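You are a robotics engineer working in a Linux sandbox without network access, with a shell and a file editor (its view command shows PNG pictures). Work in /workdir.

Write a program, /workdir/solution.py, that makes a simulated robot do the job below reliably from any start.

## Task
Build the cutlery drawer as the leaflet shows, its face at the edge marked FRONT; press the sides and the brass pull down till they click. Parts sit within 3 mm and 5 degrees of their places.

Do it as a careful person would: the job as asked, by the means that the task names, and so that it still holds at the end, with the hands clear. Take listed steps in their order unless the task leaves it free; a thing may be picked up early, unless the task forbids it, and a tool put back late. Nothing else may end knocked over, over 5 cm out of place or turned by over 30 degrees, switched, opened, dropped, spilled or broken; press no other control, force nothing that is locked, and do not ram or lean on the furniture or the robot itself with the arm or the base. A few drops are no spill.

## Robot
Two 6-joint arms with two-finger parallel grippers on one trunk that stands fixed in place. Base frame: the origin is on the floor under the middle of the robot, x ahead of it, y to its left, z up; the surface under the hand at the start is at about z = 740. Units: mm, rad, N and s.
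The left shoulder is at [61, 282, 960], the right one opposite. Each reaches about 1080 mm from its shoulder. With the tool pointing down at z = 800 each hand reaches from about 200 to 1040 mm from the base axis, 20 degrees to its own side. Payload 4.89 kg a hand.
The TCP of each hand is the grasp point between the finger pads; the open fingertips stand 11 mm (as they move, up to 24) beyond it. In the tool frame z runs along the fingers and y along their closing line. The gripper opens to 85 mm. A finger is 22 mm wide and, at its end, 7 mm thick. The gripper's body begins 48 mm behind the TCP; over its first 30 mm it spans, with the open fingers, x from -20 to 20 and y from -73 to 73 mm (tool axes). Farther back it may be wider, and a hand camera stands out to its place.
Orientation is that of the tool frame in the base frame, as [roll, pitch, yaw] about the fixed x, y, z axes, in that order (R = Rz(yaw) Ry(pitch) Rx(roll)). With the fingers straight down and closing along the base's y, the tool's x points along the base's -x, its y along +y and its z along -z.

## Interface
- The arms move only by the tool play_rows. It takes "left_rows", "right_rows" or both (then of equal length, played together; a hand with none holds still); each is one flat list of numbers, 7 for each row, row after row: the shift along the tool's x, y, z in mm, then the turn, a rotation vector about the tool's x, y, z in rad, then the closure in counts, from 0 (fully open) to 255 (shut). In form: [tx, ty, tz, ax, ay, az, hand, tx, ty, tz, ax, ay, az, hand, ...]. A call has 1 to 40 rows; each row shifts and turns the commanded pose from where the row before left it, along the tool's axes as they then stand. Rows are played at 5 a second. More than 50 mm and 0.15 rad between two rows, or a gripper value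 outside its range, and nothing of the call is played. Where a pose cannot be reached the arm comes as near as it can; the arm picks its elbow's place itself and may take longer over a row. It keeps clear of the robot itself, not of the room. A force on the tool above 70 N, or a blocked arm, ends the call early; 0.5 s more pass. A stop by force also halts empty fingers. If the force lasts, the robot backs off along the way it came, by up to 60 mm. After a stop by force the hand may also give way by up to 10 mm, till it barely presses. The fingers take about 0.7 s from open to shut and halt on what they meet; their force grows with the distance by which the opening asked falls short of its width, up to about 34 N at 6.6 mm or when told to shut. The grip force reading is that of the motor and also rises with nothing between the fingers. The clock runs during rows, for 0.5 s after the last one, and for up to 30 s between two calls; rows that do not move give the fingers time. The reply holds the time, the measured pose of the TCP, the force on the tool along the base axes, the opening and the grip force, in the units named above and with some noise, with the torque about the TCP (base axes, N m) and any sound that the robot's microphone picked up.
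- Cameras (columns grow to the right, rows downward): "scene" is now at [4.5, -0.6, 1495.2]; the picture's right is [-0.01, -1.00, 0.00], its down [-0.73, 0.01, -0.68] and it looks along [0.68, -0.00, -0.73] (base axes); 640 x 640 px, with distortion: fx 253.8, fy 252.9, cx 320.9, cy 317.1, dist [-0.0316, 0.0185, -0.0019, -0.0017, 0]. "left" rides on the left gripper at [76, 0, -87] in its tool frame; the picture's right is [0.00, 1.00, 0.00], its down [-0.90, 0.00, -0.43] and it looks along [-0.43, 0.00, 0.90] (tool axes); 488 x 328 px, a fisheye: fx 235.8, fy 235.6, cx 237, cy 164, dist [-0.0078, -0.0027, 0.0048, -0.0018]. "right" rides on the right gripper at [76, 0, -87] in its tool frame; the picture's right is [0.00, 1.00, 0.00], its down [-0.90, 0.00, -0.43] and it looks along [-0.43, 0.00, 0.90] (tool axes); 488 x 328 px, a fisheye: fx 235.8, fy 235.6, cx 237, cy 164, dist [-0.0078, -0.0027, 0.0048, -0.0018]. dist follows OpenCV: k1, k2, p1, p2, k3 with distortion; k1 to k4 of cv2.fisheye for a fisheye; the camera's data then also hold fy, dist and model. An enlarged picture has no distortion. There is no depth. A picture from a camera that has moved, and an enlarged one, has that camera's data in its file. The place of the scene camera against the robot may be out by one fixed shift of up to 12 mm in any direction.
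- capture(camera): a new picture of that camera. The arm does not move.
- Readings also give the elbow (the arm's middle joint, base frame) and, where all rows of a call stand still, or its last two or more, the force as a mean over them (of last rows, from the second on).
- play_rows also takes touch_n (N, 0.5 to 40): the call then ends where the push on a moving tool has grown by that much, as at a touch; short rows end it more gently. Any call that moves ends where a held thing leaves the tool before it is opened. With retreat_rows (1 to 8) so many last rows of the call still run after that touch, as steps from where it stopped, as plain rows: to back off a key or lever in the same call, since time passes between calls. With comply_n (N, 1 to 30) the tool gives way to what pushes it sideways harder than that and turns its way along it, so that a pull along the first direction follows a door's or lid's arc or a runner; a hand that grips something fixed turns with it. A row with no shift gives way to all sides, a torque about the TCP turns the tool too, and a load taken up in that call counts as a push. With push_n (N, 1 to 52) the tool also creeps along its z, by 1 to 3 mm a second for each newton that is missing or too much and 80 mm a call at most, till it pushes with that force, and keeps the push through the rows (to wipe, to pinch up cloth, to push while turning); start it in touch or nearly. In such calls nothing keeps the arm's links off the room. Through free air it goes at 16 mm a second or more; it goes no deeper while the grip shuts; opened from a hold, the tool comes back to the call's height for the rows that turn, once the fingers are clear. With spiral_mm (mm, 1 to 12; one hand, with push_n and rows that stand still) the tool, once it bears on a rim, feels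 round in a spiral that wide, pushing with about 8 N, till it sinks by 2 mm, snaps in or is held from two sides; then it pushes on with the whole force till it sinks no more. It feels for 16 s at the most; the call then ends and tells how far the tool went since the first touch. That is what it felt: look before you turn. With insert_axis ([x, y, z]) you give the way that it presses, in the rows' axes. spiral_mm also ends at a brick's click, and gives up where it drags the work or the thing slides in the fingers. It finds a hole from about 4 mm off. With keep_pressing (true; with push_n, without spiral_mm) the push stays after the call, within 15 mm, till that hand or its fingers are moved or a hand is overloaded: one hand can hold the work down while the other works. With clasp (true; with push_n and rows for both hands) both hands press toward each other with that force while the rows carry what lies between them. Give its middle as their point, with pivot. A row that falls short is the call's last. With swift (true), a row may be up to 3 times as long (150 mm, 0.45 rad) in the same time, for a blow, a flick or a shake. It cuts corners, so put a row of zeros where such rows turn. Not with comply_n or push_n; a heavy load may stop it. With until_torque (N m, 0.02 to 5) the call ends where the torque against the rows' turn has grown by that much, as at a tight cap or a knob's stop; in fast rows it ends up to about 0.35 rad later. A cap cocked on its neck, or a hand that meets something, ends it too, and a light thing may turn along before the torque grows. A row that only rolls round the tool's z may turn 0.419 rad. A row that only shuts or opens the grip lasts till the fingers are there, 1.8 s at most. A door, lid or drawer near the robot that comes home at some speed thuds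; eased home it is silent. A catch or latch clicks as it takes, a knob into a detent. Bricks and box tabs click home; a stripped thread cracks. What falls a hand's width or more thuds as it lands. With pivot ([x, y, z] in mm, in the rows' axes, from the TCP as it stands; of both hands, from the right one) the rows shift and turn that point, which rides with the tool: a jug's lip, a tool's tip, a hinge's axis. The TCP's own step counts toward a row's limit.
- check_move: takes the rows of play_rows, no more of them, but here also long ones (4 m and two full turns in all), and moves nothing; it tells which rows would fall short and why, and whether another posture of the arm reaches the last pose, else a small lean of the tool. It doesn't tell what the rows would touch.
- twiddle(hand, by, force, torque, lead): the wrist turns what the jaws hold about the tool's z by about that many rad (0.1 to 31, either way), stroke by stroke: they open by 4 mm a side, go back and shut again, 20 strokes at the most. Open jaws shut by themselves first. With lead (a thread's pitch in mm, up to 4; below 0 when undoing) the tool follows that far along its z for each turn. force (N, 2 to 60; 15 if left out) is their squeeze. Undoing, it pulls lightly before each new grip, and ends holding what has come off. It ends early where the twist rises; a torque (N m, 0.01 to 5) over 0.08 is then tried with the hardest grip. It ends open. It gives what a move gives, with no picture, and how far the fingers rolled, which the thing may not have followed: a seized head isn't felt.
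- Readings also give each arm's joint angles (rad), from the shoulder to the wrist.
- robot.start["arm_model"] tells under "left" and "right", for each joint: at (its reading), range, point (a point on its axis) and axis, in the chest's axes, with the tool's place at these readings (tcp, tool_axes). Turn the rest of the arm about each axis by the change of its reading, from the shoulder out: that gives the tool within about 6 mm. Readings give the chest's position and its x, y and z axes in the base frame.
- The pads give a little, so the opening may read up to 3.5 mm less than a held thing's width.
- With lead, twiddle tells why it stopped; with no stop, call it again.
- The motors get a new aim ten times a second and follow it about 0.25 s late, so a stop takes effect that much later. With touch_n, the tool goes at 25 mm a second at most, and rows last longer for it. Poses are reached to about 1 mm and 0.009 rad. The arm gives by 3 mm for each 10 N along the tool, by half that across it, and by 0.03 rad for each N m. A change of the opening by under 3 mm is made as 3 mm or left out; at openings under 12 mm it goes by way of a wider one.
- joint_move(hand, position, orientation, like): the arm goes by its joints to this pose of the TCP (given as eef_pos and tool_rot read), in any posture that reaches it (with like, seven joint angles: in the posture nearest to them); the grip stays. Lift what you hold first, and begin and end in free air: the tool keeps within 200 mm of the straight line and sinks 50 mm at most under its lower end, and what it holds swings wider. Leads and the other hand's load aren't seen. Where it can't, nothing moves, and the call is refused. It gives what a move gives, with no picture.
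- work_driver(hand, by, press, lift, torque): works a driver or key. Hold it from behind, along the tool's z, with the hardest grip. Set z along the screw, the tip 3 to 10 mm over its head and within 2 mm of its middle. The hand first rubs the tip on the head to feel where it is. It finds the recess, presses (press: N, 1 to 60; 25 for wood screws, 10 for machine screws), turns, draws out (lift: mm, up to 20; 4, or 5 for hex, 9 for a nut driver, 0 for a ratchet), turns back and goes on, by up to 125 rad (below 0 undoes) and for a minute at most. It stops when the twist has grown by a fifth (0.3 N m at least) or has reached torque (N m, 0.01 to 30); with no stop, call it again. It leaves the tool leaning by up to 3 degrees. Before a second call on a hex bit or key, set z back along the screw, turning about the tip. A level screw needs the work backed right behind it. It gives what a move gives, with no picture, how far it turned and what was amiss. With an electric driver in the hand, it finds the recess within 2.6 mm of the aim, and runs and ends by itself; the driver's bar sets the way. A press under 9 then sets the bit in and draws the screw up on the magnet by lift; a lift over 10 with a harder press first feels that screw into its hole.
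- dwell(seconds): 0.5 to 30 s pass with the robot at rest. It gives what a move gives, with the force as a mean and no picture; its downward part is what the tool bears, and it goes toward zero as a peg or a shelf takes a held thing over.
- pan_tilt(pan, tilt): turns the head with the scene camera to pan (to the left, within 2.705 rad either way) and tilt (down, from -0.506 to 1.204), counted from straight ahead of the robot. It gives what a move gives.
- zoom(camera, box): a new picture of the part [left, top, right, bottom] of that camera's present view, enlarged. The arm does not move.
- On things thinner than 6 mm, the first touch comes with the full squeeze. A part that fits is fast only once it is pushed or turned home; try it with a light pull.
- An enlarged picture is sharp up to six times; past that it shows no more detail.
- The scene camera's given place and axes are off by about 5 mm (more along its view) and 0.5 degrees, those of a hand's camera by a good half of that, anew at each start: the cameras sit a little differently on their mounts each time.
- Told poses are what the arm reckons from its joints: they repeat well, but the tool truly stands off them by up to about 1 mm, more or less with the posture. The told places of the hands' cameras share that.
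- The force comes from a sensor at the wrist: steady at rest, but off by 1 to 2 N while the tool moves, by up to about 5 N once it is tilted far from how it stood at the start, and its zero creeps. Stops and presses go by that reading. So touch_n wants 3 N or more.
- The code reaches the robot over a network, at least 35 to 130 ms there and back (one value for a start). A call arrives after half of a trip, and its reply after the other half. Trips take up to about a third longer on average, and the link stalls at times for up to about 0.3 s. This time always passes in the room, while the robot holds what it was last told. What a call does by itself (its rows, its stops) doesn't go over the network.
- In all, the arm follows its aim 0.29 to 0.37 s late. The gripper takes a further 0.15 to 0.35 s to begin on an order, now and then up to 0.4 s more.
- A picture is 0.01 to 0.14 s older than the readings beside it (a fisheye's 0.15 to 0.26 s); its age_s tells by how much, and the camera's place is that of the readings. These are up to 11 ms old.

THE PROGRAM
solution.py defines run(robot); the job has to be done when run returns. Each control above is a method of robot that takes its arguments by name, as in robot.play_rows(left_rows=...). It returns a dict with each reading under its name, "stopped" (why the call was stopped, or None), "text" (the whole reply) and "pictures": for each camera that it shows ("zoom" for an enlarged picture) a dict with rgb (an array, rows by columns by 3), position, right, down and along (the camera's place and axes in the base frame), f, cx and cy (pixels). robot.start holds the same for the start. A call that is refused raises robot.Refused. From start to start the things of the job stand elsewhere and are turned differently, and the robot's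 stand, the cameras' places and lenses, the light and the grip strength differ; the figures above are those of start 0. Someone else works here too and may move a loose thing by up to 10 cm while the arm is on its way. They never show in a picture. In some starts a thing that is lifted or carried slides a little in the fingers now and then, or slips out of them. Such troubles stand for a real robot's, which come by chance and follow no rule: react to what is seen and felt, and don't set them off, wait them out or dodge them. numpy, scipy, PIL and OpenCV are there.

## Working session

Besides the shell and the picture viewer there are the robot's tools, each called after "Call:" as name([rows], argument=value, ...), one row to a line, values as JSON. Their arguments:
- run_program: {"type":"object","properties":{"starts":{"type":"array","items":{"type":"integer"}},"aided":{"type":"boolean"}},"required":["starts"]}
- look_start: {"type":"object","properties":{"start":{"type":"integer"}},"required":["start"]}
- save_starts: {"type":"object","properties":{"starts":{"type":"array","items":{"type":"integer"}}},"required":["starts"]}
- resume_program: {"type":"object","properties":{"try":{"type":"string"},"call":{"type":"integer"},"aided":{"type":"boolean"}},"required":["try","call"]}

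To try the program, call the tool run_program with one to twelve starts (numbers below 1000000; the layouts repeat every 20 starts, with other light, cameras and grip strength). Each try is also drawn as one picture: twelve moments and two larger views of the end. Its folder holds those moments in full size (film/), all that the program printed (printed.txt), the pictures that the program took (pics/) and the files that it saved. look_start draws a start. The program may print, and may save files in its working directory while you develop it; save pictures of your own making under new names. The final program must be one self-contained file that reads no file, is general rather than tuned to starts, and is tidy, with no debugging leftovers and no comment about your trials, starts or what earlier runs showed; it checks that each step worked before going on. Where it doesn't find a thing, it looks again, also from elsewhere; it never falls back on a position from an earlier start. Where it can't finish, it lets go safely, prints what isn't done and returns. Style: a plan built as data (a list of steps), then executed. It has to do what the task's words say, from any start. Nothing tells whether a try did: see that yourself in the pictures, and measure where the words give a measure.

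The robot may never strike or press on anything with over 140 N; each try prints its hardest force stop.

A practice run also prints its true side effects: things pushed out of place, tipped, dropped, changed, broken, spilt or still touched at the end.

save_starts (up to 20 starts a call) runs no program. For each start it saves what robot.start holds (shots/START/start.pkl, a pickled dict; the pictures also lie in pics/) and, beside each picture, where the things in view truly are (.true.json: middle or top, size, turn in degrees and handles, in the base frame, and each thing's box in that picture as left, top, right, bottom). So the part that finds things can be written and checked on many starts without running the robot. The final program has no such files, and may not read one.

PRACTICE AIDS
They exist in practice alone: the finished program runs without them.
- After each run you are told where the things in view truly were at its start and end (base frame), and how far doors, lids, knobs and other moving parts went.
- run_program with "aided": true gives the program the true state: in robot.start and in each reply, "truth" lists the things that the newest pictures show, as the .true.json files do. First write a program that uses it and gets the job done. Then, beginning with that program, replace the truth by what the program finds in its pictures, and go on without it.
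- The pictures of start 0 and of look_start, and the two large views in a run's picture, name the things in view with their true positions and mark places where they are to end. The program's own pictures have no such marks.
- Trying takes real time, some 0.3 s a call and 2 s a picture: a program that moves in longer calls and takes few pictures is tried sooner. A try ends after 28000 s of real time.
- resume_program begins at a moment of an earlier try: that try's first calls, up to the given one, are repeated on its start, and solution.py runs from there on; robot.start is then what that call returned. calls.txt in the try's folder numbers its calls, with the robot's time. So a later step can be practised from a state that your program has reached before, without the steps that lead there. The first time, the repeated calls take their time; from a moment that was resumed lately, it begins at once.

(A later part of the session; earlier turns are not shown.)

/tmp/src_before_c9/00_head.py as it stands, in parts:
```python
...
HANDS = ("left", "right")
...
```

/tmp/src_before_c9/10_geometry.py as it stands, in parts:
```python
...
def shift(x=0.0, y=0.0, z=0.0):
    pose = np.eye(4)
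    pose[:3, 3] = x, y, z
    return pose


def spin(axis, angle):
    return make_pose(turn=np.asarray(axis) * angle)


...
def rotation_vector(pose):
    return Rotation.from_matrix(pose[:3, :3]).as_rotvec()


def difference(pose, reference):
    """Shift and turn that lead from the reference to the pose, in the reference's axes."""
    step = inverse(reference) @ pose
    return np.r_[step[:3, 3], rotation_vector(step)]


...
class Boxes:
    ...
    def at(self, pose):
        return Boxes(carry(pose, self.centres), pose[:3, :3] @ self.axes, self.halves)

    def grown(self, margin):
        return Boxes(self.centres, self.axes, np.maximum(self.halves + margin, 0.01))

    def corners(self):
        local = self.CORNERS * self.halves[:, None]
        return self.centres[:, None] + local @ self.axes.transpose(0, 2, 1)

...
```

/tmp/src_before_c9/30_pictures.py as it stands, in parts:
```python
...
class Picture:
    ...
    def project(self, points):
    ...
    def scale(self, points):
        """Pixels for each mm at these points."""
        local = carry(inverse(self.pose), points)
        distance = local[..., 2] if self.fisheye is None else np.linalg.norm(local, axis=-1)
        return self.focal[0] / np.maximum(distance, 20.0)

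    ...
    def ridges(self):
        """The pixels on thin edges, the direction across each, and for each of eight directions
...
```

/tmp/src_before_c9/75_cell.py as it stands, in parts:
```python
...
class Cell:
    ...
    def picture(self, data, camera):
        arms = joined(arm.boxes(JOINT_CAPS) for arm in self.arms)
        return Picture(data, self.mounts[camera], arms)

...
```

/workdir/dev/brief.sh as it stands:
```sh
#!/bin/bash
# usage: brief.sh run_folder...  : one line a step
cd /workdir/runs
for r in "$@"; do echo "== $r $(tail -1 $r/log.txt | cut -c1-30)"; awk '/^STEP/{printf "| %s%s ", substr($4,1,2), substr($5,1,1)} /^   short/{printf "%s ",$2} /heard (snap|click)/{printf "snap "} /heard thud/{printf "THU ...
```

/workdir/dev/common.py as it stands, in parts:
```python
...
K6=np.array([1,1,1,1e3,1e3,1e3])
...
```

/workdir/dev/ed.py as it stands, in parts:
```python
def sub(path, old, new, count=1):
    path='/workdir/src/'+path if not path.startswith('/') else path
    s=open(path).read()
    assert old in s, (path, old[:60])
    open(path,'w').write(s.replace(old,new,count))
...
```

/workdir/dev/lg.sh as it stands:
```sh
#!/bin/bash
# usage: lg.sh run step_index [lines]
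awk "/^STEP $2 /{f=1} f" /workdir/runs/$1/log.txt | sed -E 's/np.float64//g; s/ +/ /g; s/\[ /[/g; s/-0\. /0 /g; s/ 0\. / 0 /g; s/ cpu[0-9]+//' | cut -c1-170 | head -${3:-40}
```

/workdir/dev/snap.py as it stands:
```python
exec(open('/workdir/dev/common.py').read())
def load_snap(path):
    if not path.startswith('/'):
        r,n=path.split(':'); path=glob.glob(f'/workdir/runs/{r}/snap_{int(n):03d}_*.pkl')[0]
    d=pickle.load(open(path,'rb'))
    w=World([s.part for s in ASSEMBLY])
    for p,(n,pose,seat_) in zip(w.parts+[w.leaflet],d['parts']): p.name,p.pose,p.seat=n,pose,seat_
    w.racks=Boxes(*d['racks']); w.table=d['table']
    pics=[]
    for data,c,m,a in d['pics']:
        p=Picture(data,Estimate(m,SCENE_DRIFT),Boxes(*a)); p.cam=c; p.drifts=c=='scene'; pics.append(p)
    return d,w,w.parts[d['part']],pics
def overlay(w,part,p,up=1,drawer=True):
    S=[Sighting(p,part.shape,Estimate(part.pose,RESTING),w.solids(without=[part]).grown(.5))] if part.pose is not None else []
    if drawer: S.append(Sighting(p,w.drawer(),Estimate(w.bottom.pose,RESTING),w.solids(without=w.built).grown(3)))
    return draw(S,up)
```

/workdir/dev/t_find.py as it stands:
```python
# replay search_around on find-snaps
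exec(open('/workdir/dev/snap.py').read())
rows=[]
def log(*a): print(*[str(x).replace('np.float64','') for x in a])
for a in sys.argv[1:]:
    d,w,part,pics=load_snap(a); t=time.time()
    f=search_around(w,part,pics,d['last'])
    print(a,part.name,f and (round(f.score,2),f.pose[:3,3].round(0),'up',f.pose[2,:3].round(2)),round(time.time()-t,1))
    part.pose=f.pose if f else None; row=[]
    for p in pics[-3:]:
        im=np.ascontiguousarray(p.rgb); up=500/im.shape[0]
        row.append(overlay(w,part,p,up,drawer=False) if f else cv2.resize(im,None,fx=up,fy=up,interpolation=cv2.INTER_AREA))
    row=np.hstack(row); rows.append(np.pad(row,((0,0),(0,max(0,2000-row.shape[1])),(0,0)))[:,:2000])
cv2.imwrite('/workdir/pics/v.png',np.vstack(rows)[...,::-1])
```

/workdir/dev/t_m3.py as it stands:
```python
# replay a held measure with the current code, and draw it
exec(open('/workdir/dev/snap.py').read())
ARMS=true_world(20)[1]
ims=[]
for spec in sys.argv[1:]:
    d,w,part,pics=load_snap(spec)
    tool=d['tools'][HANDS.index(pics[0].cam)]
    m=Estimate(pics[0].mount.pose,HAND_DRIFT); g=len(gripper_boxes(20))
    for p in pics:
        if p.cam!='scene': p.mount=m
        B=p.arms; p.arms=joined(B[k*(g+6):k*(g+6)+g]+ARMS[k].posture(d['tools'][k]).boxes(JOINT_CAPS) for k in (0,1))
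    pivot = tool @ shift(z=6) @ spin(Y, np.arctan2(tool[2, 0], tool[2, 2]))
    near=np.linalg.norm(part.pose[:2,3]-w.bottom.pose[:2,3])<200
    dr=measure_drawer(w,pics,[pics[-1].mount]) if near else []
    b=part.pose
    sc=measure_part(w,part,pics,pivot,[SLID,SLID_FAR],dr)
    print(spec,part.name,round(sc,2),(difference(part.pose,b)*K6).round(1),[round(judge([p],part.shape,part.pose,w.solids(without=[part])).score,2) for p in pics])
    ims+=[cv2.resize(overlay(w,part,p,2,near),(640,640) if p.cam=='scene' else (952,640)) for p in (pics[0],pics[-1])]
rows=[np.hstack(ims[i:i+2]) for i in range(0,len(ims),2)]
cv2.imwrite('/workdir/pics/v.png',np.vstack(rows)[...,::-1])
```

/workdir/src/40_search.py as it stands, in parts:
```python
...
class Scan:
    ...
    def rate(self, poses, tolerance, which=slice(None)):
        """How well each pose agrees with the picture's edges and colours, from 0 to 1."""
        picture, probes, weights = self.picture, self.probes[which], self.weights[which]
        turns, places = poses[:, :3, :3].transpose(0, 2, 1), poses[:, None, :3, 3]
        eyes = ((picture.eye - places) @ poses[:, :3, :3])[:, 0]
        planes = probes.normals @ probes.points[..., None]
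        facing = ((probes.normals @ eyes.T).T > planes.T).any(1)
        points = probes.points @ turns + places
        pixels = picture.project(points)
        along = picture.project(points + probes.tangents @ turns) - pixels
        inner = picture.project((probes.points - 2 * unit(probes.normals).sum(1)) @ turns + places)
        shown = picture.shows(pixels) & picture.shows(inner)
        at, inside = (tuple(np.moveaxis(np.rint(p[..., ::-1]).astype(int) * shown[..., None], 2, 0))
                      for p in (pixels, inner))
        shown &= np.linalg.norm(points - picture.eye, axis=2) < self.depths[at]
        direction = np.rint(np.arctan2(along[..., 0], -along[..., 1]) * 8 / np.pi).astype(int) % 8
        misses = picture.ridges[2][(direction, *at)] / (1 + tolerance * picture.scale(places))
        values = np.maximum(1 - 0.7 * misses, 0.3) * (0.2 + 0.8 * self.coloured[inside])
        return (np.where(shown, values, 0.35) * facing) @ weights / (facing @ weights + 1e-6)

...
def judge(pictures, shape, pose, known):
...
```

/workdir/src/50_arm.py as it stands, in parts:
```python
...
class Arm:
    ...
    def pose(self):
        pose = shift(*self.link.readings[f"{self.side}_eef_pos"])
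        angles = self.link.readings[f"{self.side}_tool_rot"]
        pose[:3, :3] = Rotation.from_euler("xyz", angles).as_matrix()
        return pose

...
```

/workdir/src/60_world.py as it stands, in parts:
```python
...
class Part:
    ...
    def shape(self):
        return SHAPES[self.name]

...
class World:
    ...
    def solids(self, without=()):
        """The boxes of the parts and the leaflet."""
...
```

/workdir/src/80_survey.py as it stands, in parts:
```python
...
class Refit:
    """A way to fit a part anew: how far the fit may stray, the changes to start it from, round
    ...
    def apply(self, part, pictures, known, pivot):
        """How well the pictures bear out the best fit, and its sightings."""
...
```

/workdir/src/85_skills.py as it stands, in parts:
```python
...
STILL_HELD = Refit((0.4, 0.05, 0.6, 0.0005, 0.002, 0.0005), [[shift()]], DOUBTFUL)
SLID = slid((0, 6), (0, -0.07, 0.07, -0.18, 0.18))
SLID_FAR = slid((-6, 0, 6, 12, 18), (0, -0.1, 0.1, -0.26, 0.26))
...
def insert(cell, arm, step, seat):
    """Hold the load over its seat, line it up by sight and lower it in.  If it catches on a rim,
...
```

```bash
cd /workdir; cat runs/026_start178/printed.txt | tail; tail -20 runs/026_start178/log.txt; tail -3 runs/026_start178/calls.txt; ls runs/026_start178; bash dev/brief.sh $(ls runs | grep ^026)
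```

```text
STEP 0 #0 
[0s #0 cpu0] survey
[52s #29 cpu25] look_for pull 
   found [(np.float64(0.68), 149), (np.float64(0.68), 147), (np.float64(0.68), 146)]
   at [876.42 379.48 746.95] up [0.01 0.   1.  ] err None
36 87.2 s capture
37 87.3 s zoom
38 87.4 s zoom
calls.txt
film
film.png
log.txt
pics
printed.txt
snap_034_find.pkl
snap_038_find.pkl
solution.py
state_00.pkl
== 026_start160 end 756 492 cpu 78.005315959
|  |  set_down drag | les 3.0 press snap | ris 1.4 press snap | inf -0.4 | ba -0.2 | crd 0.0 | lod 0.3 | lod -0.7 | lod -0.5 | shd -0.2 | shd -0.8 | fa -0.4 | pu 0.9 press snap | ti -0.4 |  |  
== 026_start161 end 888 552 cpu 80.286581889
|  |  set_down drag | les 1.6 press snap | ris 1.3 press snap | inf 0.1 | ba -0.1 | crd 0.1 | lod -0.0 | lod 65.2 0.0 | lod -0.3 | shd 41.5 -0.6 | shd -0.2 | fa -0.4 | pu drag find set_down 0.6 press snap | ti -0.2 |  |  
== 026_start162 end 728 457 cpu 74.255000369
|  |  | les 2.1 press snap | ris 1.0 press snap | inf 0.2 | ba -0.4 | crd -0.6 | lod -0.0 | lod -0.3 | lod -0.7 | shd -0.3 | shd -0.3 | fa 0.1 | pu 0.1 press snap | ti <the till isn't where it was> find -0.1 |  |  
== 026_start163 end 826 527 cpu 97.301863616
|  |  set_down drag | les 8.8 1.8 press snap | ris 1.4 press snap | inf 51.0 0.1 | ba 0.3 | crd 0.1 | lod -0.6 | lod -0.9 | lod -0.8 | shd -0.0 | shd 0.1 | fa -0.6 | pu 0.8 press snap | ti -0.2 |  |  
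== 026_start165 end 927 546 cpu 135.595551507
|  |  set_down drag | les 1.5 press snap | ris 1.7 press snap | inf 0.1 | ba <the back slipped out of the right hand> find -0.0 | crd -0.2 | lod -0.2 | lod <the long divider slipped out of the left hand> find hand_over -0.2 | lod 1.1 | shd -0.0 | shd 0.4 | fa -1.1 | pu 0.6 press snap | ti -0.3 |  |  
== 026_start167 end 790 491 cpu 76.0835177
|  |  set_down drag | les 1.7 press snap | ris 1.2 press snap | inf -0.1 | ba -0.0 | crd -0.1 | lod -0.2 | lod -0.4 | lod -0.8 | shd -1.2 | shd 0.0 | fa -1.0 | pu 0.6 press snap | ti -0.6 |  |  
== 026_start168 end 1011 617 cpu 135.993747947
|  |  set_down set_down | les 1.2 press snap | ris 4.4 press press press <the right side doesn't go home> press press <there was nothing to press on> press <there was nothing to press on> find 1.9 press snap | inf 0.2 | ba -0.2 | crd 0.2 | lod 64.3 0.1 | lod 0.2 | lod 0.6 | shd 0.4 | shd 0.6 | fa -0.1 | pu 0.9 press snap | ti -0.7 |  |  
== 026_start172 end 794 488 cpu 87.434278636
|  |  set_down drag | les 1.4 press snap | ris 1.9 press snap | inf -0.3 | ba 0.3 | crd 0.1 | lod -0.1 | lod 0.0 | lod 6.2 | shd -0.0 | shd -0.1 | fa -0.1 | pu 0.4 press snap | ti -0.3 |  |  
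== 026_start174 end 828 496 cpu 95.159895097
|  |  set_down drag | les 1.3 press snap | ris 1.5 press snap | inf -0.1 | ba 0.2 | crd hand_over 0.2 | lod -0.9 | lod -0.4 | lod 0.3 | shd 0.5 | shd 1.1 | fa -0.8 | pu 0.2 press snap | ti -0.2 |  |  
== 026_start177 end 845 506 cpu 82.616562056
|  |  set_down drag | les 1.7 press snap | ris 1.6 press snap | inf -0.1 | ba -0.1 | crd -0.1 | lod -0.1 | lod 0.4 | lod 0.2 press | shd 0.5 | shd -1.1 | fa 0.1 | pu drag find 0.6 press snap | ti 0.2 |  |  
== 026_start178    at [876.42 379.48 746.95] u
|  
== 026_start179 end 757 476 cpu 80.790363238
|  |  set_down drag | les 1.5 press snap | ris 1.6 press snap | inf -0.0 | ba -0.2 | crd -0.8 | lod <the long divider slipped out of the left hand> find -0.3 | lod -0.4 | lod -0.2 | shd -0.1 | shd 0.1 | fa -0.3 | pu 0.4 press snap | ti -0.2 |  |  
```

```bash
cd /workdir && export OMP_NUM_THREADS=1 OPENBLAS_NUM_THREADS=1 && ls -la --time-style=full-iso runs/026_start178 runs/026_start177/log.txt runs/026_start179/state_00.pkl | cut -c24-; cat runs/026_start178/printed.txt; timeout 200 /usr/bin/time -v python3 dev/t_find.py 026_start178:38 2>&1 | grep -E "found|pull|Maximum res|Elapsed|Error"; dmesg 2>/dev/null | tail -3; cat /sys/fs/cgroup/memory.max /sys/fs/cgroup/memory.peak /sys/fs/cgroup/memory.events 2>/dev/null; df -h /workdir | tail -1; du -sh runs
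```

```text
t   15273 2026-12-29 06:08:24.265843550 +0000 runs/026_start177/log.txt
t 2195532 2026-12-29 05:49:39.933944666 +0000 runs/026_start179/state_00.pkl



ent    4096 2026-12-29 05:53:12.829791727 +0000 .
ent    4096 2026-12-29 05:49:39.013782709 +0000 ..
ent     673 1970-01-01 00:00:00.000000000 +0000 calls.txt
ent    4096 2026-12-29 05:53:12.305791705 +0000 film
ent 1045882 1970-01-01 00:00:00.000000000 +0000 film.png
ent     205 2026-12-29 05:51:47.397788124 +0000 log.txt
ent    4096 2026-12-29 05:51:52.687070098 +0000 pics
ent       0 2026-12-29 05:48:58.873321517 +0000 printed.txt
ent 2447495 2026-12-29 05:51:28.669787334 +0000 snap_034_find.pkl
ent 4891168 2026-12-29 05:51:52.766522105 +0000 snap_038_find.pkl
ent  122944 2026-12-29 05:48:58.519171193 +0000 solution.py
ent 2195533 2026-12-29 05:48:59.417781038 +0000 state_00.pkl
/dev/vda        252G   15G   67G  18% /
13G	runs
```

```bash
cd /workdir && cat src/30_pictures.py
```

```text
# ---------------------------------------------------------------------------------------------
# Pictures, and the fit of shapes to them
# ---------------------------------------------------------------------------------------------

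TABLE = 740.0
TINTS = {"table": ((-0.2, 0.17), (-0.04, 0.04), (-0.7, 0.4)),
         "pine": ((0.3, 1.25), (0.035, 0.17), (-1.2, 1.2)),
         "walnut": ((0.58, 1.5), (-0.11, 0.035), (-1.9, 0.35)),
         "brass": ((0.9, 2.2), (0.17, 0.6), (-1.6, 0.7)),
         "white": ((0.06, 0.6), (-0.06, 0.06), (0.16, 1.4))}


class Estimate:
    """A pose that is being measured: a prior, and a shift and turn about a pivot's axes whose
    expected sizes are the spread."""

    def __init__(self, prior, spread, pivot=None):
        self.prior, self.spread = prior, np.array(spread, float)
        self.pivot = shift(*prior[:3, 3]) if pivot is None else pivot
        self.change, self.pose = np.zeros(6), prior

    def adjust(self, step):
        self.change = self.change + step
        change = make_pose(self.change[:3], self.change[3:])
        self.pose = self.pivot @ change @ inverse(self.pivot) @ self.prior


class Picture:
    """A picture with its camera, whose told pose the mount corrects, and the arms' boxes."""

    def __init__(self, data, mount, arms):
        self.rgb, self.mount, self.arms = data["rgb"], mount, arms
        self.told = np.eye(4)
        self.told[:3] = np.column_stack([data[k] for k in ("right", "down", "along", "position")])
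        self.focal = np.array([data["f"], data.get("fy", data["f"])])
        self.centre = np.array([data["cx"], data["cy"]]) - 0.5
        self.fisheye = data["dist"] if data.get("model") == "fisheye" else None
        self.size = np.array(self.rgb.shape[1::-1])

    @property
    def pose(self):
        return self.told @ self.mount.pose

    @property
    def eye(self):
        return self.pose[:3, 3]

    def project(self, points):
        local = carry(inverse(self.pose), points)
        if self.fisheye is None:
            return self.centre + self.focal * local[..., :2] / np.maximum(local[..., 2:], 1.0)
        radius = np.hypot(local[..., :1], local[..., 1:2]) + 1e-9
        angle = np.arctan2(radius, local[..., 2:])
        bent = angle * np.polyval([*self.fisheye[::-1], 1], np.minimum(angle, 1.3) ** 2)
        return self.centre + self.focal * local[..., :2] * bent / radius

    def rays(self, pixels):
        flat = (pixels - self.centre) / self.focal
        depth = np.ones(flat.shape[:-1] + (1,))
        if self.fisheye is not None:
            angle = np.linalg.norm(flat, axis=-1, keepdims=True) + 1e-9
            depth = angle / np.tan(angle)
        return unit(np.concatenate([flat, depth], -1)) @ self.pose[:3, :3].T

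    def shows(self, pixels, margin=4):
        u, v = pixels[..., 0], pixels[..., 1]
        width, height = self.size - 1 - margin
        inside = (u > margin) & (u < width) & (v > margin) & (v < height)
        if self.fisheye is None:
            return inside
        return inside & (np.hypot(u - self.centre[0], v - self.centre[1]) < self.focal[0] - margin)

    def scale(self, points):
        """Pixels for each mm at these points."""
        local = carry(inverse(self.pose), points)
        distance = local[..., 2] if self.fisheye is None else np.linalg.norm(local, axis=-1)
        return self.focal[0] / np.maximum(distance, 20.0)

    @staticmethod
    def sample(image, pixels):
        """The image at rows of pixels."""
        return cv2.remap(image, pixels.astype(np.float32), None, cv2.INTER_LINEAR,
                         borderMode=cv2.BORDER_REPLICATE)

    @cached_property
    def smooth(self):
        return cv2.GaussianBlur(self.rgb.astype(np.float32), (0, 0), 0.8)

    @cached_property
    def slopes(self):
        """The structure tensor (xx, xy, yy) of the colours, and the brightness."""
        dx, dy = (cv2.Sobel(self.smooth, -1, *order, scale=1 / 8) for order in ((1, 0), (0, 1)))
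        return np.dstack([(dx * dx).mean(2), (dx * dy).mean(2), (dy * dy).mean(2),
                          self.smooth.mean(2)])

    @cached_property
    def grain(self):
        """The contrast that mere noise has in this picture."""
        xx, _, yy, brightness = cv2.split(self.slopes[::3, ::3])
        return np.percentile((np.sqrt(xx + yy) / (brightness + 40))[brightness > 50], 40)

    @cached_property
    def colours(self):
        """A mask for each colour.  The cameras' white balance varies, so a pixel's warmth,
        greenness and lightness are counted from those of the blue table."""
        red, green, blue = cv2.split(np.log(self.smooth + 6))
        tints = cv2.merge([red - blue, green - (red + blue) / 2, (red + green + blue) / 3])
        spots = np.mgrid[450:1100:10, -650:650:10, TABLE:TABLE + 1].reshape(3, -1).T
        spots = spots[self.shows(self.project(spots))]
        pixels = self.project(spots[~self.arms.hide(self.eye, spots)])
        seen = tints[tuple(pixels.astype(int).T[::-1])]
        seen = seen[seen[:, 2] > 3.9] if np.any(seen[:, 2] > 3.9) else tints.reshape(-1, 3)
        table = np.median(seen[seen[:, 0] < np.percentile(seen[:, 0], 15) + 0.12], 0)
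        return {colour: cv2.inRange(tints, *(np.array(bounds).T + table)) > 0
                for colour, bounds in TINTS.items()}

    @cached_property
    def ridges(self):
        """The pixels on thin edges, the direction across each, and for each of eight directions
        the distance from every pixel to the nearest edge that runs so."""
        xx, xy, yy, brightness = np.moveaxis(cv2.GaussianBlur(self.slopes, (0, 0), 0.7), 2, 0)
        contrast = np.sqrt(np.hypot(xx - yy, 2 * xy)) / (brightness + 40)
        angle = np.arctan2(2 * xy, xx - yy) / 2
        across = np.dstack([np.cos(angle), np.sin(angle)])
        pixels = np.dstack(np.meshgrid(*map(np.arange, self.size)))
        on_edge = contrast > 0.008 + 1.6 * self.grain
        for side in (-1, 1):
            on_edge &= contrast >= self.sample(contrast, pixels + side * across)
        near = [np.abs(wrap(2 * angle - k * np.pi / 4)) < 0.75 for k in range(8)]
        distances = [cv2.distanceTransform(np.uint8(~(on_edge & n)), cv2.DIST_L2, 3) for n in near]
        return pixels[on_edge], across[on_edge], np.array(distances)

    def depths(self, boxes):
        """For every pixel, how far away the nearest of the boxes or the arms is."""
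        pixels = np.dstack(np.meshgrid(*(np.arange(2, n + 2, 4) for n in self.size)))
        depths = (boxes + self.arms).depths(self.eye, self.rays(pixels).reshape(-1, 3))
        depths = np.float32(np.minimum(depths, 1e4)).reshape(pixels.shape[:2])
        return cv2.erode(depths, np.ones((3, 3), np.uint8)).repeat(4, 0).repeat(4, 1)

    def on_level(self, pixels, heights):
        """The points at these heights that the pixels show."""
        rays = self.rays(pixels)
        return self.eye + rays * (heights - self.eye[2]) / np.minimum(rays[..., 2:], -0.05)

    def visible(self, edges, blockers):
        """The edge points that this picture should show."""
        toward = unit(self.eye - edges.points)
        widths = (edges.normals @ toward[..., None]).max((1, 2)) * self.scale(edges.points)
        end_on = np.abs((edges.tangents * toward).sum(1)) > 0.97
        edges = edges[(widths > 2.5) & ~end_on & self.shows(self.project(edges.points))]
        nearer = edges.points + 1.5 * unit(self.eye - edges.points)
        return edges[~(blockers + self.arms).hide(self.eye, nearer)]

    def match(self, edges, reach):
        """Look across each edge point, as far as the reach, for the picture's own edge.

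        Gives the direction across, how far along it that edge lies in pixels, and how clear
        it is, from 0 to 1."""
        pixels = self.project(edges.points)
        along = unit(self.project(edges.points + edges.tangents) - pixels)
        across = np.c_[-along[:, 1], along[:, 0]]
        limit = np.clip(reach * self.scale(edges.points), 1.5, 40)[:, None]
        steps = np.arange(-np.ceil(limit.max()) - 1, np.ceil(limit.max()) + 2)
        line = pixels[:, None] + steps[:, None] * across[:, None]
        xx, xy, yy, brightness = np.moveaxis(
            sum(self.sample(self.slopes, line + k * along[:, None]) for k in (-1, 0, 1)) / 3, 2, 0)
        nx, ny = across[:, :1], across[:, 1:]
        crossing = xx * nx * nx + 2 * xy * nx * ny + yy * ny * ny
        strength = np.sqrt(np.maximum(crossing - 2 * (xx + yy - crossing), 0))
        before, here, after = strength[:, :-2], strength[:, 1:-1], strength[:, 2:]
        contrast = here / (brightness[:, 1:-1] + 40)
        clarity = np.clip((contrast - self.grain) / (0.008 + self.grain), 0, 1)
        clarity *= (here >= before) & (here > after) & (np.abs(steps[1:-1]) <= limit + 0.5)
        best = (clarity * contrast ** 0.5 * np.exp(-1.5 * (steps[1:-1] / limit) ** 2)).argmax(1)
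        before, here, after, clarity = (values[np.arange(len(best)), best]
                                        for values in (before, here, after, clarity))
        fraction = 0.5 * (after - before) / np.maximum(2 * here - before - after, 1e-6)
        return across, steps[1:-1][best] + np.clip(fraction, -0.5, 0.5), clarity


@dataclass
class Sighting:
    """A shape that is to be fitted to a picture, with the boxes that may hide it."""
    picture: Picture
    shape: Shape
    estimate: Estimate
    blockers: Boxes

    def visible(self):
        """The edge points to look for, in the shape's own frame."""
        pose = self.estimate.pose
        blockers = self.blockers + self.shape.boxes.grown(-1.2).at(pose)
        return self.picture.visible(self.shape.edges.at(pose), blockers).at(inverse(pose))

    def support(self):
        """The visible edge points, and how well the picture bears out each one."""
        edges = self.visible().at(self.estimate.pose)
        if not len(edges.points):
            return edges, np.zeros(0)
        _, offsets, clarity = self.picture.match(edges, 1.0)
        allowed = np.hypot(0.8, 0.45 * self.picture.scale(edges.points))
        return edges, clarity * np.exp(-0.5 * (offsets / allowed) ** 2)

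    def equations(self, edges, reach, unknowns):
        """Weighted rows and right sides of the linear system that moves edges onto edges."""
        picture = self.picture
        edges = edges.at(self.estimate.pose)
        across, offsets, clarity = picture.match(edges, reach)
        pixels, scale = picture.project(edges.points), picture.scale(edges.points)
        slope = np.column_stack([((picture.project(edges.points + 0.1 * axis) - pixels)
                                  * across).sum(1) * 10 for axis in np.eye(3)])
        rows = np.zeros((len(offsets), 6 * len(unknowns)))
        for estimate, pivot, sign in ((self.estimate, self.estimate.pivot, 1),
                                      (picture.mount, picture.told, -1)):
            if estimate in unknowns:
                local = slope @ pivot[:3, :3]
                lever = carry(inverse(pivot), edges.points) - estimate.change[:3]
                first = 6 * unknowns.index(estimate)
                rows[:, first:first + 6] = sign * np.c_[local, np.cross(lever, local)]
        tolerance = np.hypot(0.5, 0.35 * reach * scale)
        weights = np.sqrt(clarity) / (1 + (offsets / tolerance) ** 2) / np.hypot(1.0, 0.6 * scale)
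        return rows * weights[:, None], offsets * weights


def fit(sightings, unknowns, reaches=(3.0, 1.5, 0.8)):
    """Adjust the unknown estimates till the shapes' edges lie on those of the pictures.

    Returns how far each unknown's six numbers may still be off."""
    firmness = 1 / np.concatenate([estimate.spread for estimate in unknowns]) ** 2
    for reach in reaches:
        seen = [(sighting, sighting.visible()) for sighting in sightings]
        for _ in range(3):
            matrix = np.diag(firmness)
            side = -firmness * np.concatenate([estimate.change for estimate in unknowns])
            for sighting, edges in seen:
                if len(edges.points):
                    rows, offsets = sighting.equations(edges, reach, unknowns)
                    matrix += rows.T @ rows
                    side += rows.T @ offsets
            for estimate, step in zip(unknowns, np.linalg.solve(matrix, side).reshape(-1, 6)):
                estimate.adjust(step)
    return np.sqrt(np.diag(np.linalg.inv(matrix))).reshape(-1, 6)
```

```bash
cd /workdir && export OMP_NUM_THREADS=1 OPENBLAS_NUM_THREADS=1 && python3 - <<'E'
import sys,re; sys.path.insert(0,'dev')
from ed import *
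sub('30_pictures.py','''    @cached_property
    def smooth''','''    @property
    def smooth''')
sub('30_pictures.py','''        dx, dy = (cv2.Sobel(self.smooth, -1, *order, scale=1 / 8) for order in ((1, 0), (0, 1)))
        return np.dstack([(dx * dx).mean(2), (dx * dy).mean(2), (dy * dy).mean(2),
                          self.smooth.mean(2)])''','''        smooth = self.smooth
        dx, dy = (cv2.Sobel(smooth, -1, *order, scale=1 / 8) for order in ((1, 0), (0, 1)))
        return np.dstack([values.mean(2) for values in (dx * dx, dx * dy, dy * dy, smooth)])''')
sub('30_pictures.py','''        the distance from every pixel to the nearest edge that runs so."""''','''        the distance from every pixel to the nearest edge that runs so, in quarter pixels."""''')
sub('30_pictures.py','''        distances = [cv2.distanceTransform(np.uint8(~(on_edge & n)), cv2.DIST_L2, 3) for n in near]
        return pixels[on_edge], across[on_edge], np.array(distances)''','''        distances = (cv2.distanceTransform(np.uint8(~(on_edge & n)), cv2.DIST_L2, 3) for n in near)
        quarters = [np.uint8(4 * np.minimum(distance, 63) + 0.5) for distance in distances]
        return pixels[on_edge], across[on_edge], np.array(quarters)''')
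sub('40_search.py','''picture.ridges[2][(direction, *at)] / (1 + tolerance * picture.scale(places))''','''picture.ridges[2][(direction, *at)] / (4 + 4 * tolerance * picture.scale(places))''')
E
timeout 250 python3 dev/t_mem.py 026_start178:38; bash dev/lg.sh 026_start168 3 130 | grep -v -E "pressing|scores|confirm" | head -70
```

```text
base 85.06
[(328, 488, 3), (488, 488, 3), (640, 640, 3), (328, 488, 3), (488, 488, 3), (640, 640, 3)]
pull 0.6542553244584719 6.509202241897583 peak MB 199.944
{'rgb': 0.5, 'slopes': 2.6, 'colours': 0.8, 'ridges': 1.5}
{'rgb': 0.7, 'slopes': 3.8, 'colours': 1.2, 'ridges': 2.1}
{'rgb': 1.2, 'slopes': 6.6, 'colours': 2.0, 'ridges': 3.7}
STEP 3 #131 right side
[246s #131] build_in right side
[246s #131] pick right side
transfer left 0.4258361630582825
[264s #141] insert left right side 
 drawer 0.92
 part 0.84 [-1.7 1. -0.6 -0.2 -1.4 -0.2] err None drawer [0.1 0.8 -1.8] err None
 drawer 0.92
 part 0.60 [-4. -0.6 -4.1 -0.1 -1.4 -0.3] err None drawer [0.2 -0.1 -0.3] err None
 drawer 0.93
 part 0.58 [0.1 0 -0.1 0 0.2 0 ] err None drawer [0. 0 -0.1] err None
 reach [0.6 -0.4 0.3 1.9 -0.6 -5.3]
 rim 9 force [0.2 1. -0.6] [-0.16, 0.02, 0.0] None
 short 4.4 (0, 0)
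[291s #159] secure right side right side
[291s #159] press right side 
 pressed [0. -0.7 -0.1] [-2.6 0.9 51.6] excess 4.5
[305s #169] press right side 
 pressed [1.8 -2.4 -0.4] [0. -0.6 53.3] excess 4.3
[320s #179] press right side 
 pressed [-0.2 -1.3 0.1] [-4. 1.2 51.3] excess 5.0
[332s #187] inspect right side 
 drawer 0.93
 part 0.77 [1.9 -0.6 10.1 -15.1 8.9 3. ] err None drawer [0 -0.5 -0.5] err None
 off [2.2 -0.8 10.1 -15.1 8.9 3.1]
SETBACK the right side doesn't go home
[333s #190] get_clear
[333s #190] build_in right side
[333s #190] secure right side right side
[333s #190] press right side 
 pressed [0.2 -3.3 -0.4] [-1.9 0.1 52. ] excess -1.2
[347s #199] press right side 
SETBACK there was nothing to press on
[352s #202] get_clear
[354s #203] build_in right side
[354s #203] secure right side right side
[354s #203] press right side 
SETBACK there was nothing to press on
[359s #206] get_clear
[361s #207] get_clear
[367s #209] build_in right side
 drawer 0.78
[371s #211] find right side
[371s #211] look_for right side 
 found [((0.18), -89), ((0.42), 47), ((0.51), 124)]
 at [671.96 18.63 761.55] up [0.01 -1. 0.07] err None
 found [((0.16), -218), ((0.5), 189), ((0.56), 181)]
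 at [682.15 20.68 784.58] up [0 0 1.] err None
 found [((0.17), -326), ((0.5), 292), ((0.84), 915)]
 at [680.16 31.58 788.37] up [0 -0.34 0.94] err None
[415s #228] pick right side
transfer right 0.01918216789352472
[448s #237] insert right right side 
 drawer 0.84
 part 0.85 [0 -0.4 -1. -0.2 2.4 -0.1] err None drawer [-1.2 1.2 0.9] err None
 drawer 0.78
 part 0.65 [-0.1 0 0.1 0 -0.1 -0.1] err None drawer [0.4 -0.6 0.5] err None
 reach [-0.2 -0.4 0.3 0.4 -1. 1.7]
 rim 9 force [0. -0.4 -0.2] [0.04, -0.01, 0.01] None
 short 1.9 (0, 0)
[469s #253] secure right side right side
[469s #253] press right side 
 call 258 play_rows | | heard snap
 pressed [-0.7 -0.4 -1.3] [-3.7 -4.1 17.8] excess -1.8
[478s #259] inspect right side 
 drawer 0.93
 part 0.88 [0.4 -0.2 0.9 -10.4 0.1 1.2] err None drawer [0. -1.1 -4. ] err None
 off [0.7 -0.3 1. -10.4 0.1 1.1]
STEP 4 #262 inner front
[480s #262] build_in inner front
```

```bash
cd /workdir && export OMP_NUM_THREADS=1 OPENBLAS_NUM_THREADS=1 && ls runs/026_start168 | grep -E "snap_1[45]"; python3 dev/t_m3.py 026_start168:$(ls runs/026_start168 | grep -E "snap_1[45].*measure" | sed -n 2p | cut -c6-8)
```

```text
snap_145_measure.pkl
snap_149_measure.pkl
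snap_152_measure.pkl
026_start168:149 right side 0.56 [-3.7 -0.7 -4.6 -0.1 -7.9 -0.2] [np.float64(0.48), np.float64(0.76)]
```

View /workdir/pics/v.png

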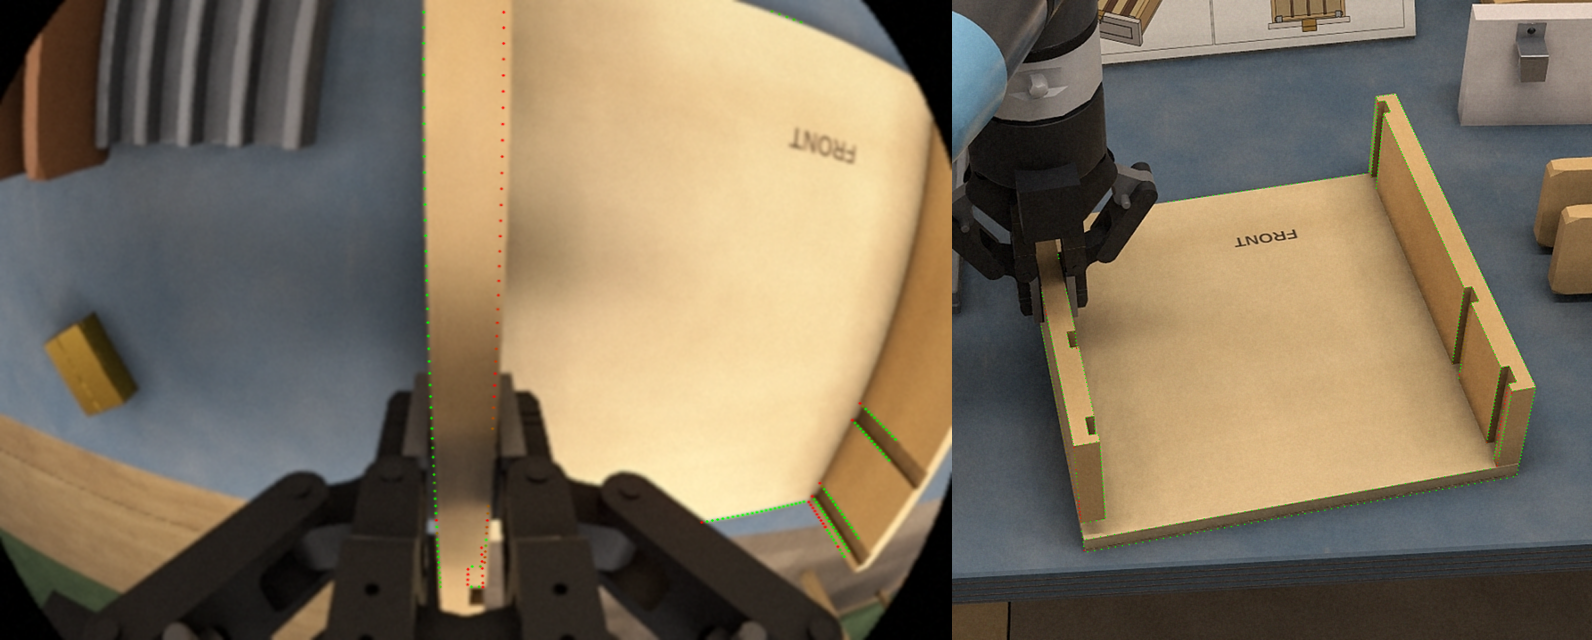

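```bash
cd /workdir && export OMP_NUM_THREADS=1 OPENBLAS_NUM_THREADS=1 && cat > dev/t_m6.py <<'E'
exec(open('/workdir/dev/snap.py').read())
for a in sys.argv[1:]:
    d,w,part,pics=load_snap(a)
    tool=d['tools'][HANDS.index(pics[0].cam)]
    pivot = tool @ shift(z=6) @ spin(Y, np.arctan2(tool[2, 0], tool[2, 2]))
    known=w.solids(without=[part]).grown(0.5)
    print(a,part.name,'as is',[round(float(judge([p],part.shape,part.pose,known).score),2) for p in pics])
    for r in (STILL_HELD,Refit((0.4,0.7,0.6,.0005,.002,.0005),[[shift()]]),Refit(SLID.spread,[[shift()]]),SLID,SLID_FAR):
        s,S=r.apply(part,pics,known,pivot); P=S[0].estimate.pose
        print('  %.2f'%s,(difference(P,part.pose)*K6)[[0,1,2,4]].round(1),[round(float(judge([p],part.shape,P,known).score),2) for p in pics])
E
python3 dev/t_m6.py 026_start168:145 026_start168:149; for r in 026_start161:8 026_start161:10 026_start163:2 026_start163:4 026_start168:7; do bash dev/lg.sh ${r%:*} ${r#*:} 22 | grep -E "STEP|part|short|rim|call" | head -9 | cut -c1-110; done
```

```text
026_start168:145 right side as is [0.24, 0.69]
  0.62 [-0.9 -0.   0.3 -0.3] [0.23, 0.8]
  0.82 [-1.4  0.8 -0.7 -0.1] [0.76, 0.8]
  0.84 [-1.8  0.9 -0.9 -0.6] [0.78, 0.82]
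  0.84 [-1.8  0.9 -0.9 -0.7] [0.78, 0.82]
  0.84 [-1.8  0.9 -0.9 -0.7] [0.78, 0.82]
026_start168:149 right side as is [0.76, 0.12]
  0.42 [-0.2 -0.   0.6 -0.5] [0.77, 0.15]
  0.44 [-0.2 -0.1  0.5 -0.5] [0.77, 0.17]
  0.57 [ -2.3  -1.   -6.2 -26.6] [0.37, 0.71]
  0.60 [ -5.8  -0.9  -7.7 -11.1] [0.4, 0.74]
  0.60 [ -5.8  -0.9  -7.7 -11.1] [0.4, 0.74]
STEP 8 #241 long divider
 part 0.80 [0.6 1.1 0.3 0 5.5 -0.1] err None drawer [-0.6 -0.3 0 ] err None
 part 0.75 [0 0 0 0 0 0.] err None drawer [0.5 0.1 0.5] err None
 rim 68 force [-2.3 0.1 2.6] [-0.02, -0.02, -0.02] None
 short 65.2 (0, 0)
 part 0.82 [-0.4 -0.1 -0.2 0 0.3 -0.2] err None drawer [-0.3 -0.3 0.3] err None
 part 0.76 [-0.1 0 0.1 0 -0.1 0 ] err None drawer [0.3 0.4 0.4] err None
 rim 68 force [0.4 0.3 0.6] [-0.08, 0.07, -0.01] None
STEP 10 #317 short divider
[540s #317] build_in short divider
[540s #317] pick short divider
[553s #327] insert left short divider 
 part 0.62 [0.5 -0.4 0.4 0.1 -0.2 0 ] err None drawer [0.5 0 0.6] err None
 part 0.50 [-1. -0.4 -0.6 0 -114.6 0 ] err None drawer [-0.2 -0.1 0 ] err None
 part 0.47 [-0.1 0 -0.2 0 0. 0 ] err None drawer [0 0.1 0.6] err None
 rim 68 force [0.4 0 -0.5] [-0.04, 0.06, -0.03] None
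 rim 45 force [3.4 0.5 1.5] [-0.1, -0.07, 0.0] None
STEP 2 #75 left side
 part 0.88 [-0.7 0.3 0.5 0 -0.2 0.1] err None drawer [-0.3 -0.5 -1.1] err None
 part 0.88 [-0.8 0.2 0 0.1 -1.5 0.1] err None drawer [0.1 -0.8 0.5] err None
 rim 9 force [-0.2 0.9 8.8] [-0.19, -0.07, 0.02] None
 short 8.8 (0, 0)
 part 0.90 [1.5 0.1 -0.1 0 -4.2 0 ] err None drawer [0. 1.2 -0.5] err None
 part 0.88 [-1.2 0 -0.1 0.1 -0.5 0 ] err None drawer [-0.1 -1. 0.6] err None
 rim 9 force [-0.6 -0.4 -0.2] [0.02, -0.03, 0.0] None
STEP 4 #154 inner front
 part 0.86 [-1.9 0.5 -0.1 -0.2 -1.9 0.3] err None drawer [0.3 0.7 1.1] err None
 part 0.75 [0.2 0 -0.1 -0.1 0.1 0 ] err None drawer [-0.1 -0.7 0.1] err None
 rim 68 force [0.9 -0.6 0.8] [-0.05, 0.11, -0.02] None
 short 51.0 (0, 0)
 part 0.84 [0.3 -0.6 0 0.2 -99.1 0.1] err None drawer [1.6 -0.3 5.2] err None
 part 0.73 [0.1 0 0.1 0.1 0 0 ] err None drawer [-0.1 -0.5 -1.4] err None
 rim 68 force [-0.1 0.2 -0.3] [0.0, -0.02, -0.02] None
STEP 7 #338 long divider
 part 0.75 [-1.2 0.2 0.6 0 -3.9 -0.2] err None drawer [1. -0.6 -0.2] err None
 part 0.71 [0. 0 -0.3 0 -0.2 -0.1] err None drawer [-0.1 -0.4 0.6] err None
 rim 68 force [-2.9 -0.3 2.6] [-0.12, -0.14, -0.05] None
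 short 64.3 (0, 0)
 part 0.76 [0.7 -0.1 0.2 0 0.1 -0.1] err None drawer [0 0 -0.6] err None
 part 0.74 [0.2 0 -0.2 0 -0.1 0 ] err None drawer [0.2 0.2 -0.1] err None
 rim 68 force [0.1 0.5 -0.8] [-0.1, 0.0, 0.0] None
```

```bash
cd /workdir && export OMP_NUM_THREADS=1 OPENBLAS_NUM_THREADS=1 && cat > dev/t_v7.py <<'E'
exec(open('/workdir/dev/snap.py').read())
ims=[]
for a in sys.argv[1:]:
    d,w,part,pics=load_snap(a); p=pics[-1]
    print(a,part.pose[:3,3],d['tools'][HANDS.index(pics[0].cam)][:3,3],p.mount.pose[:3,3],rotation_vector(p.mount.pose)*1e3, w.bottom.pose[:3,3])
    im=overlay(w,part,p,3)
    px=3*p.project(part.shape.hull.at(part.pose).grown(14).corners()[0]); lo=np.maximum(px.min(0),0).astype(int); hi=px.max(0).astype(int)
    im=im[(lo[1]+hi[1])//2-100:hi[1],lo[0]:hi[0]]
    ims.append(cv2.resize(im,(int(im.shape[1]*700/im.shape[0]),700),interpolation=cv2.INTER_CUBIC))
cv2.imwrite('/workdir/pics/v.png',np.hstack(ims)[...,::-1])
E
python3 dev/t_v7.py 026_start168:145 026_start168:149 026_start168:152; sed -n '141,156p' runs/026_start168/calls.txt | tr '\n' ';'
```

```text
026_start168:145 [679.32  45.13 819.9 ] [679.   44.7 845.5] [-2.31  6.97  0.35] [0.31 2.14 2.73] [695.15 -76.75 746.  ]
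026_start168:149 [678.54  45.09 799.65] [676.2  45.7 825.8] [-2.88  6.67  1.06] [0.38 2.07 2.67] [695.61 -76.19 746.  ]
026_start168:152 [678.42  45.61 799.3 ] [672.2  45.  829.5] [-2.95  6.61  1.08] [0.4  2.07 2.63] [695.62 -76.13 746.  ]
141 263.5 s play_rows;142 269.7 s play_rows;143 272.0 s play_rows;144 272.1 s capture;145 272.2 s zoom;146 275.0 s play_rows;147 276.2 s play_rows;148 276.3 s capture;149 276.4 s zoom;150 278.5 s play_rows;151 278.6 s capture;152 278.7 s zoom;153 280.0 s play_rows;154 281.3 s play_rows;155 282.3 s play_rows;156 286.2 s play_rows;
```

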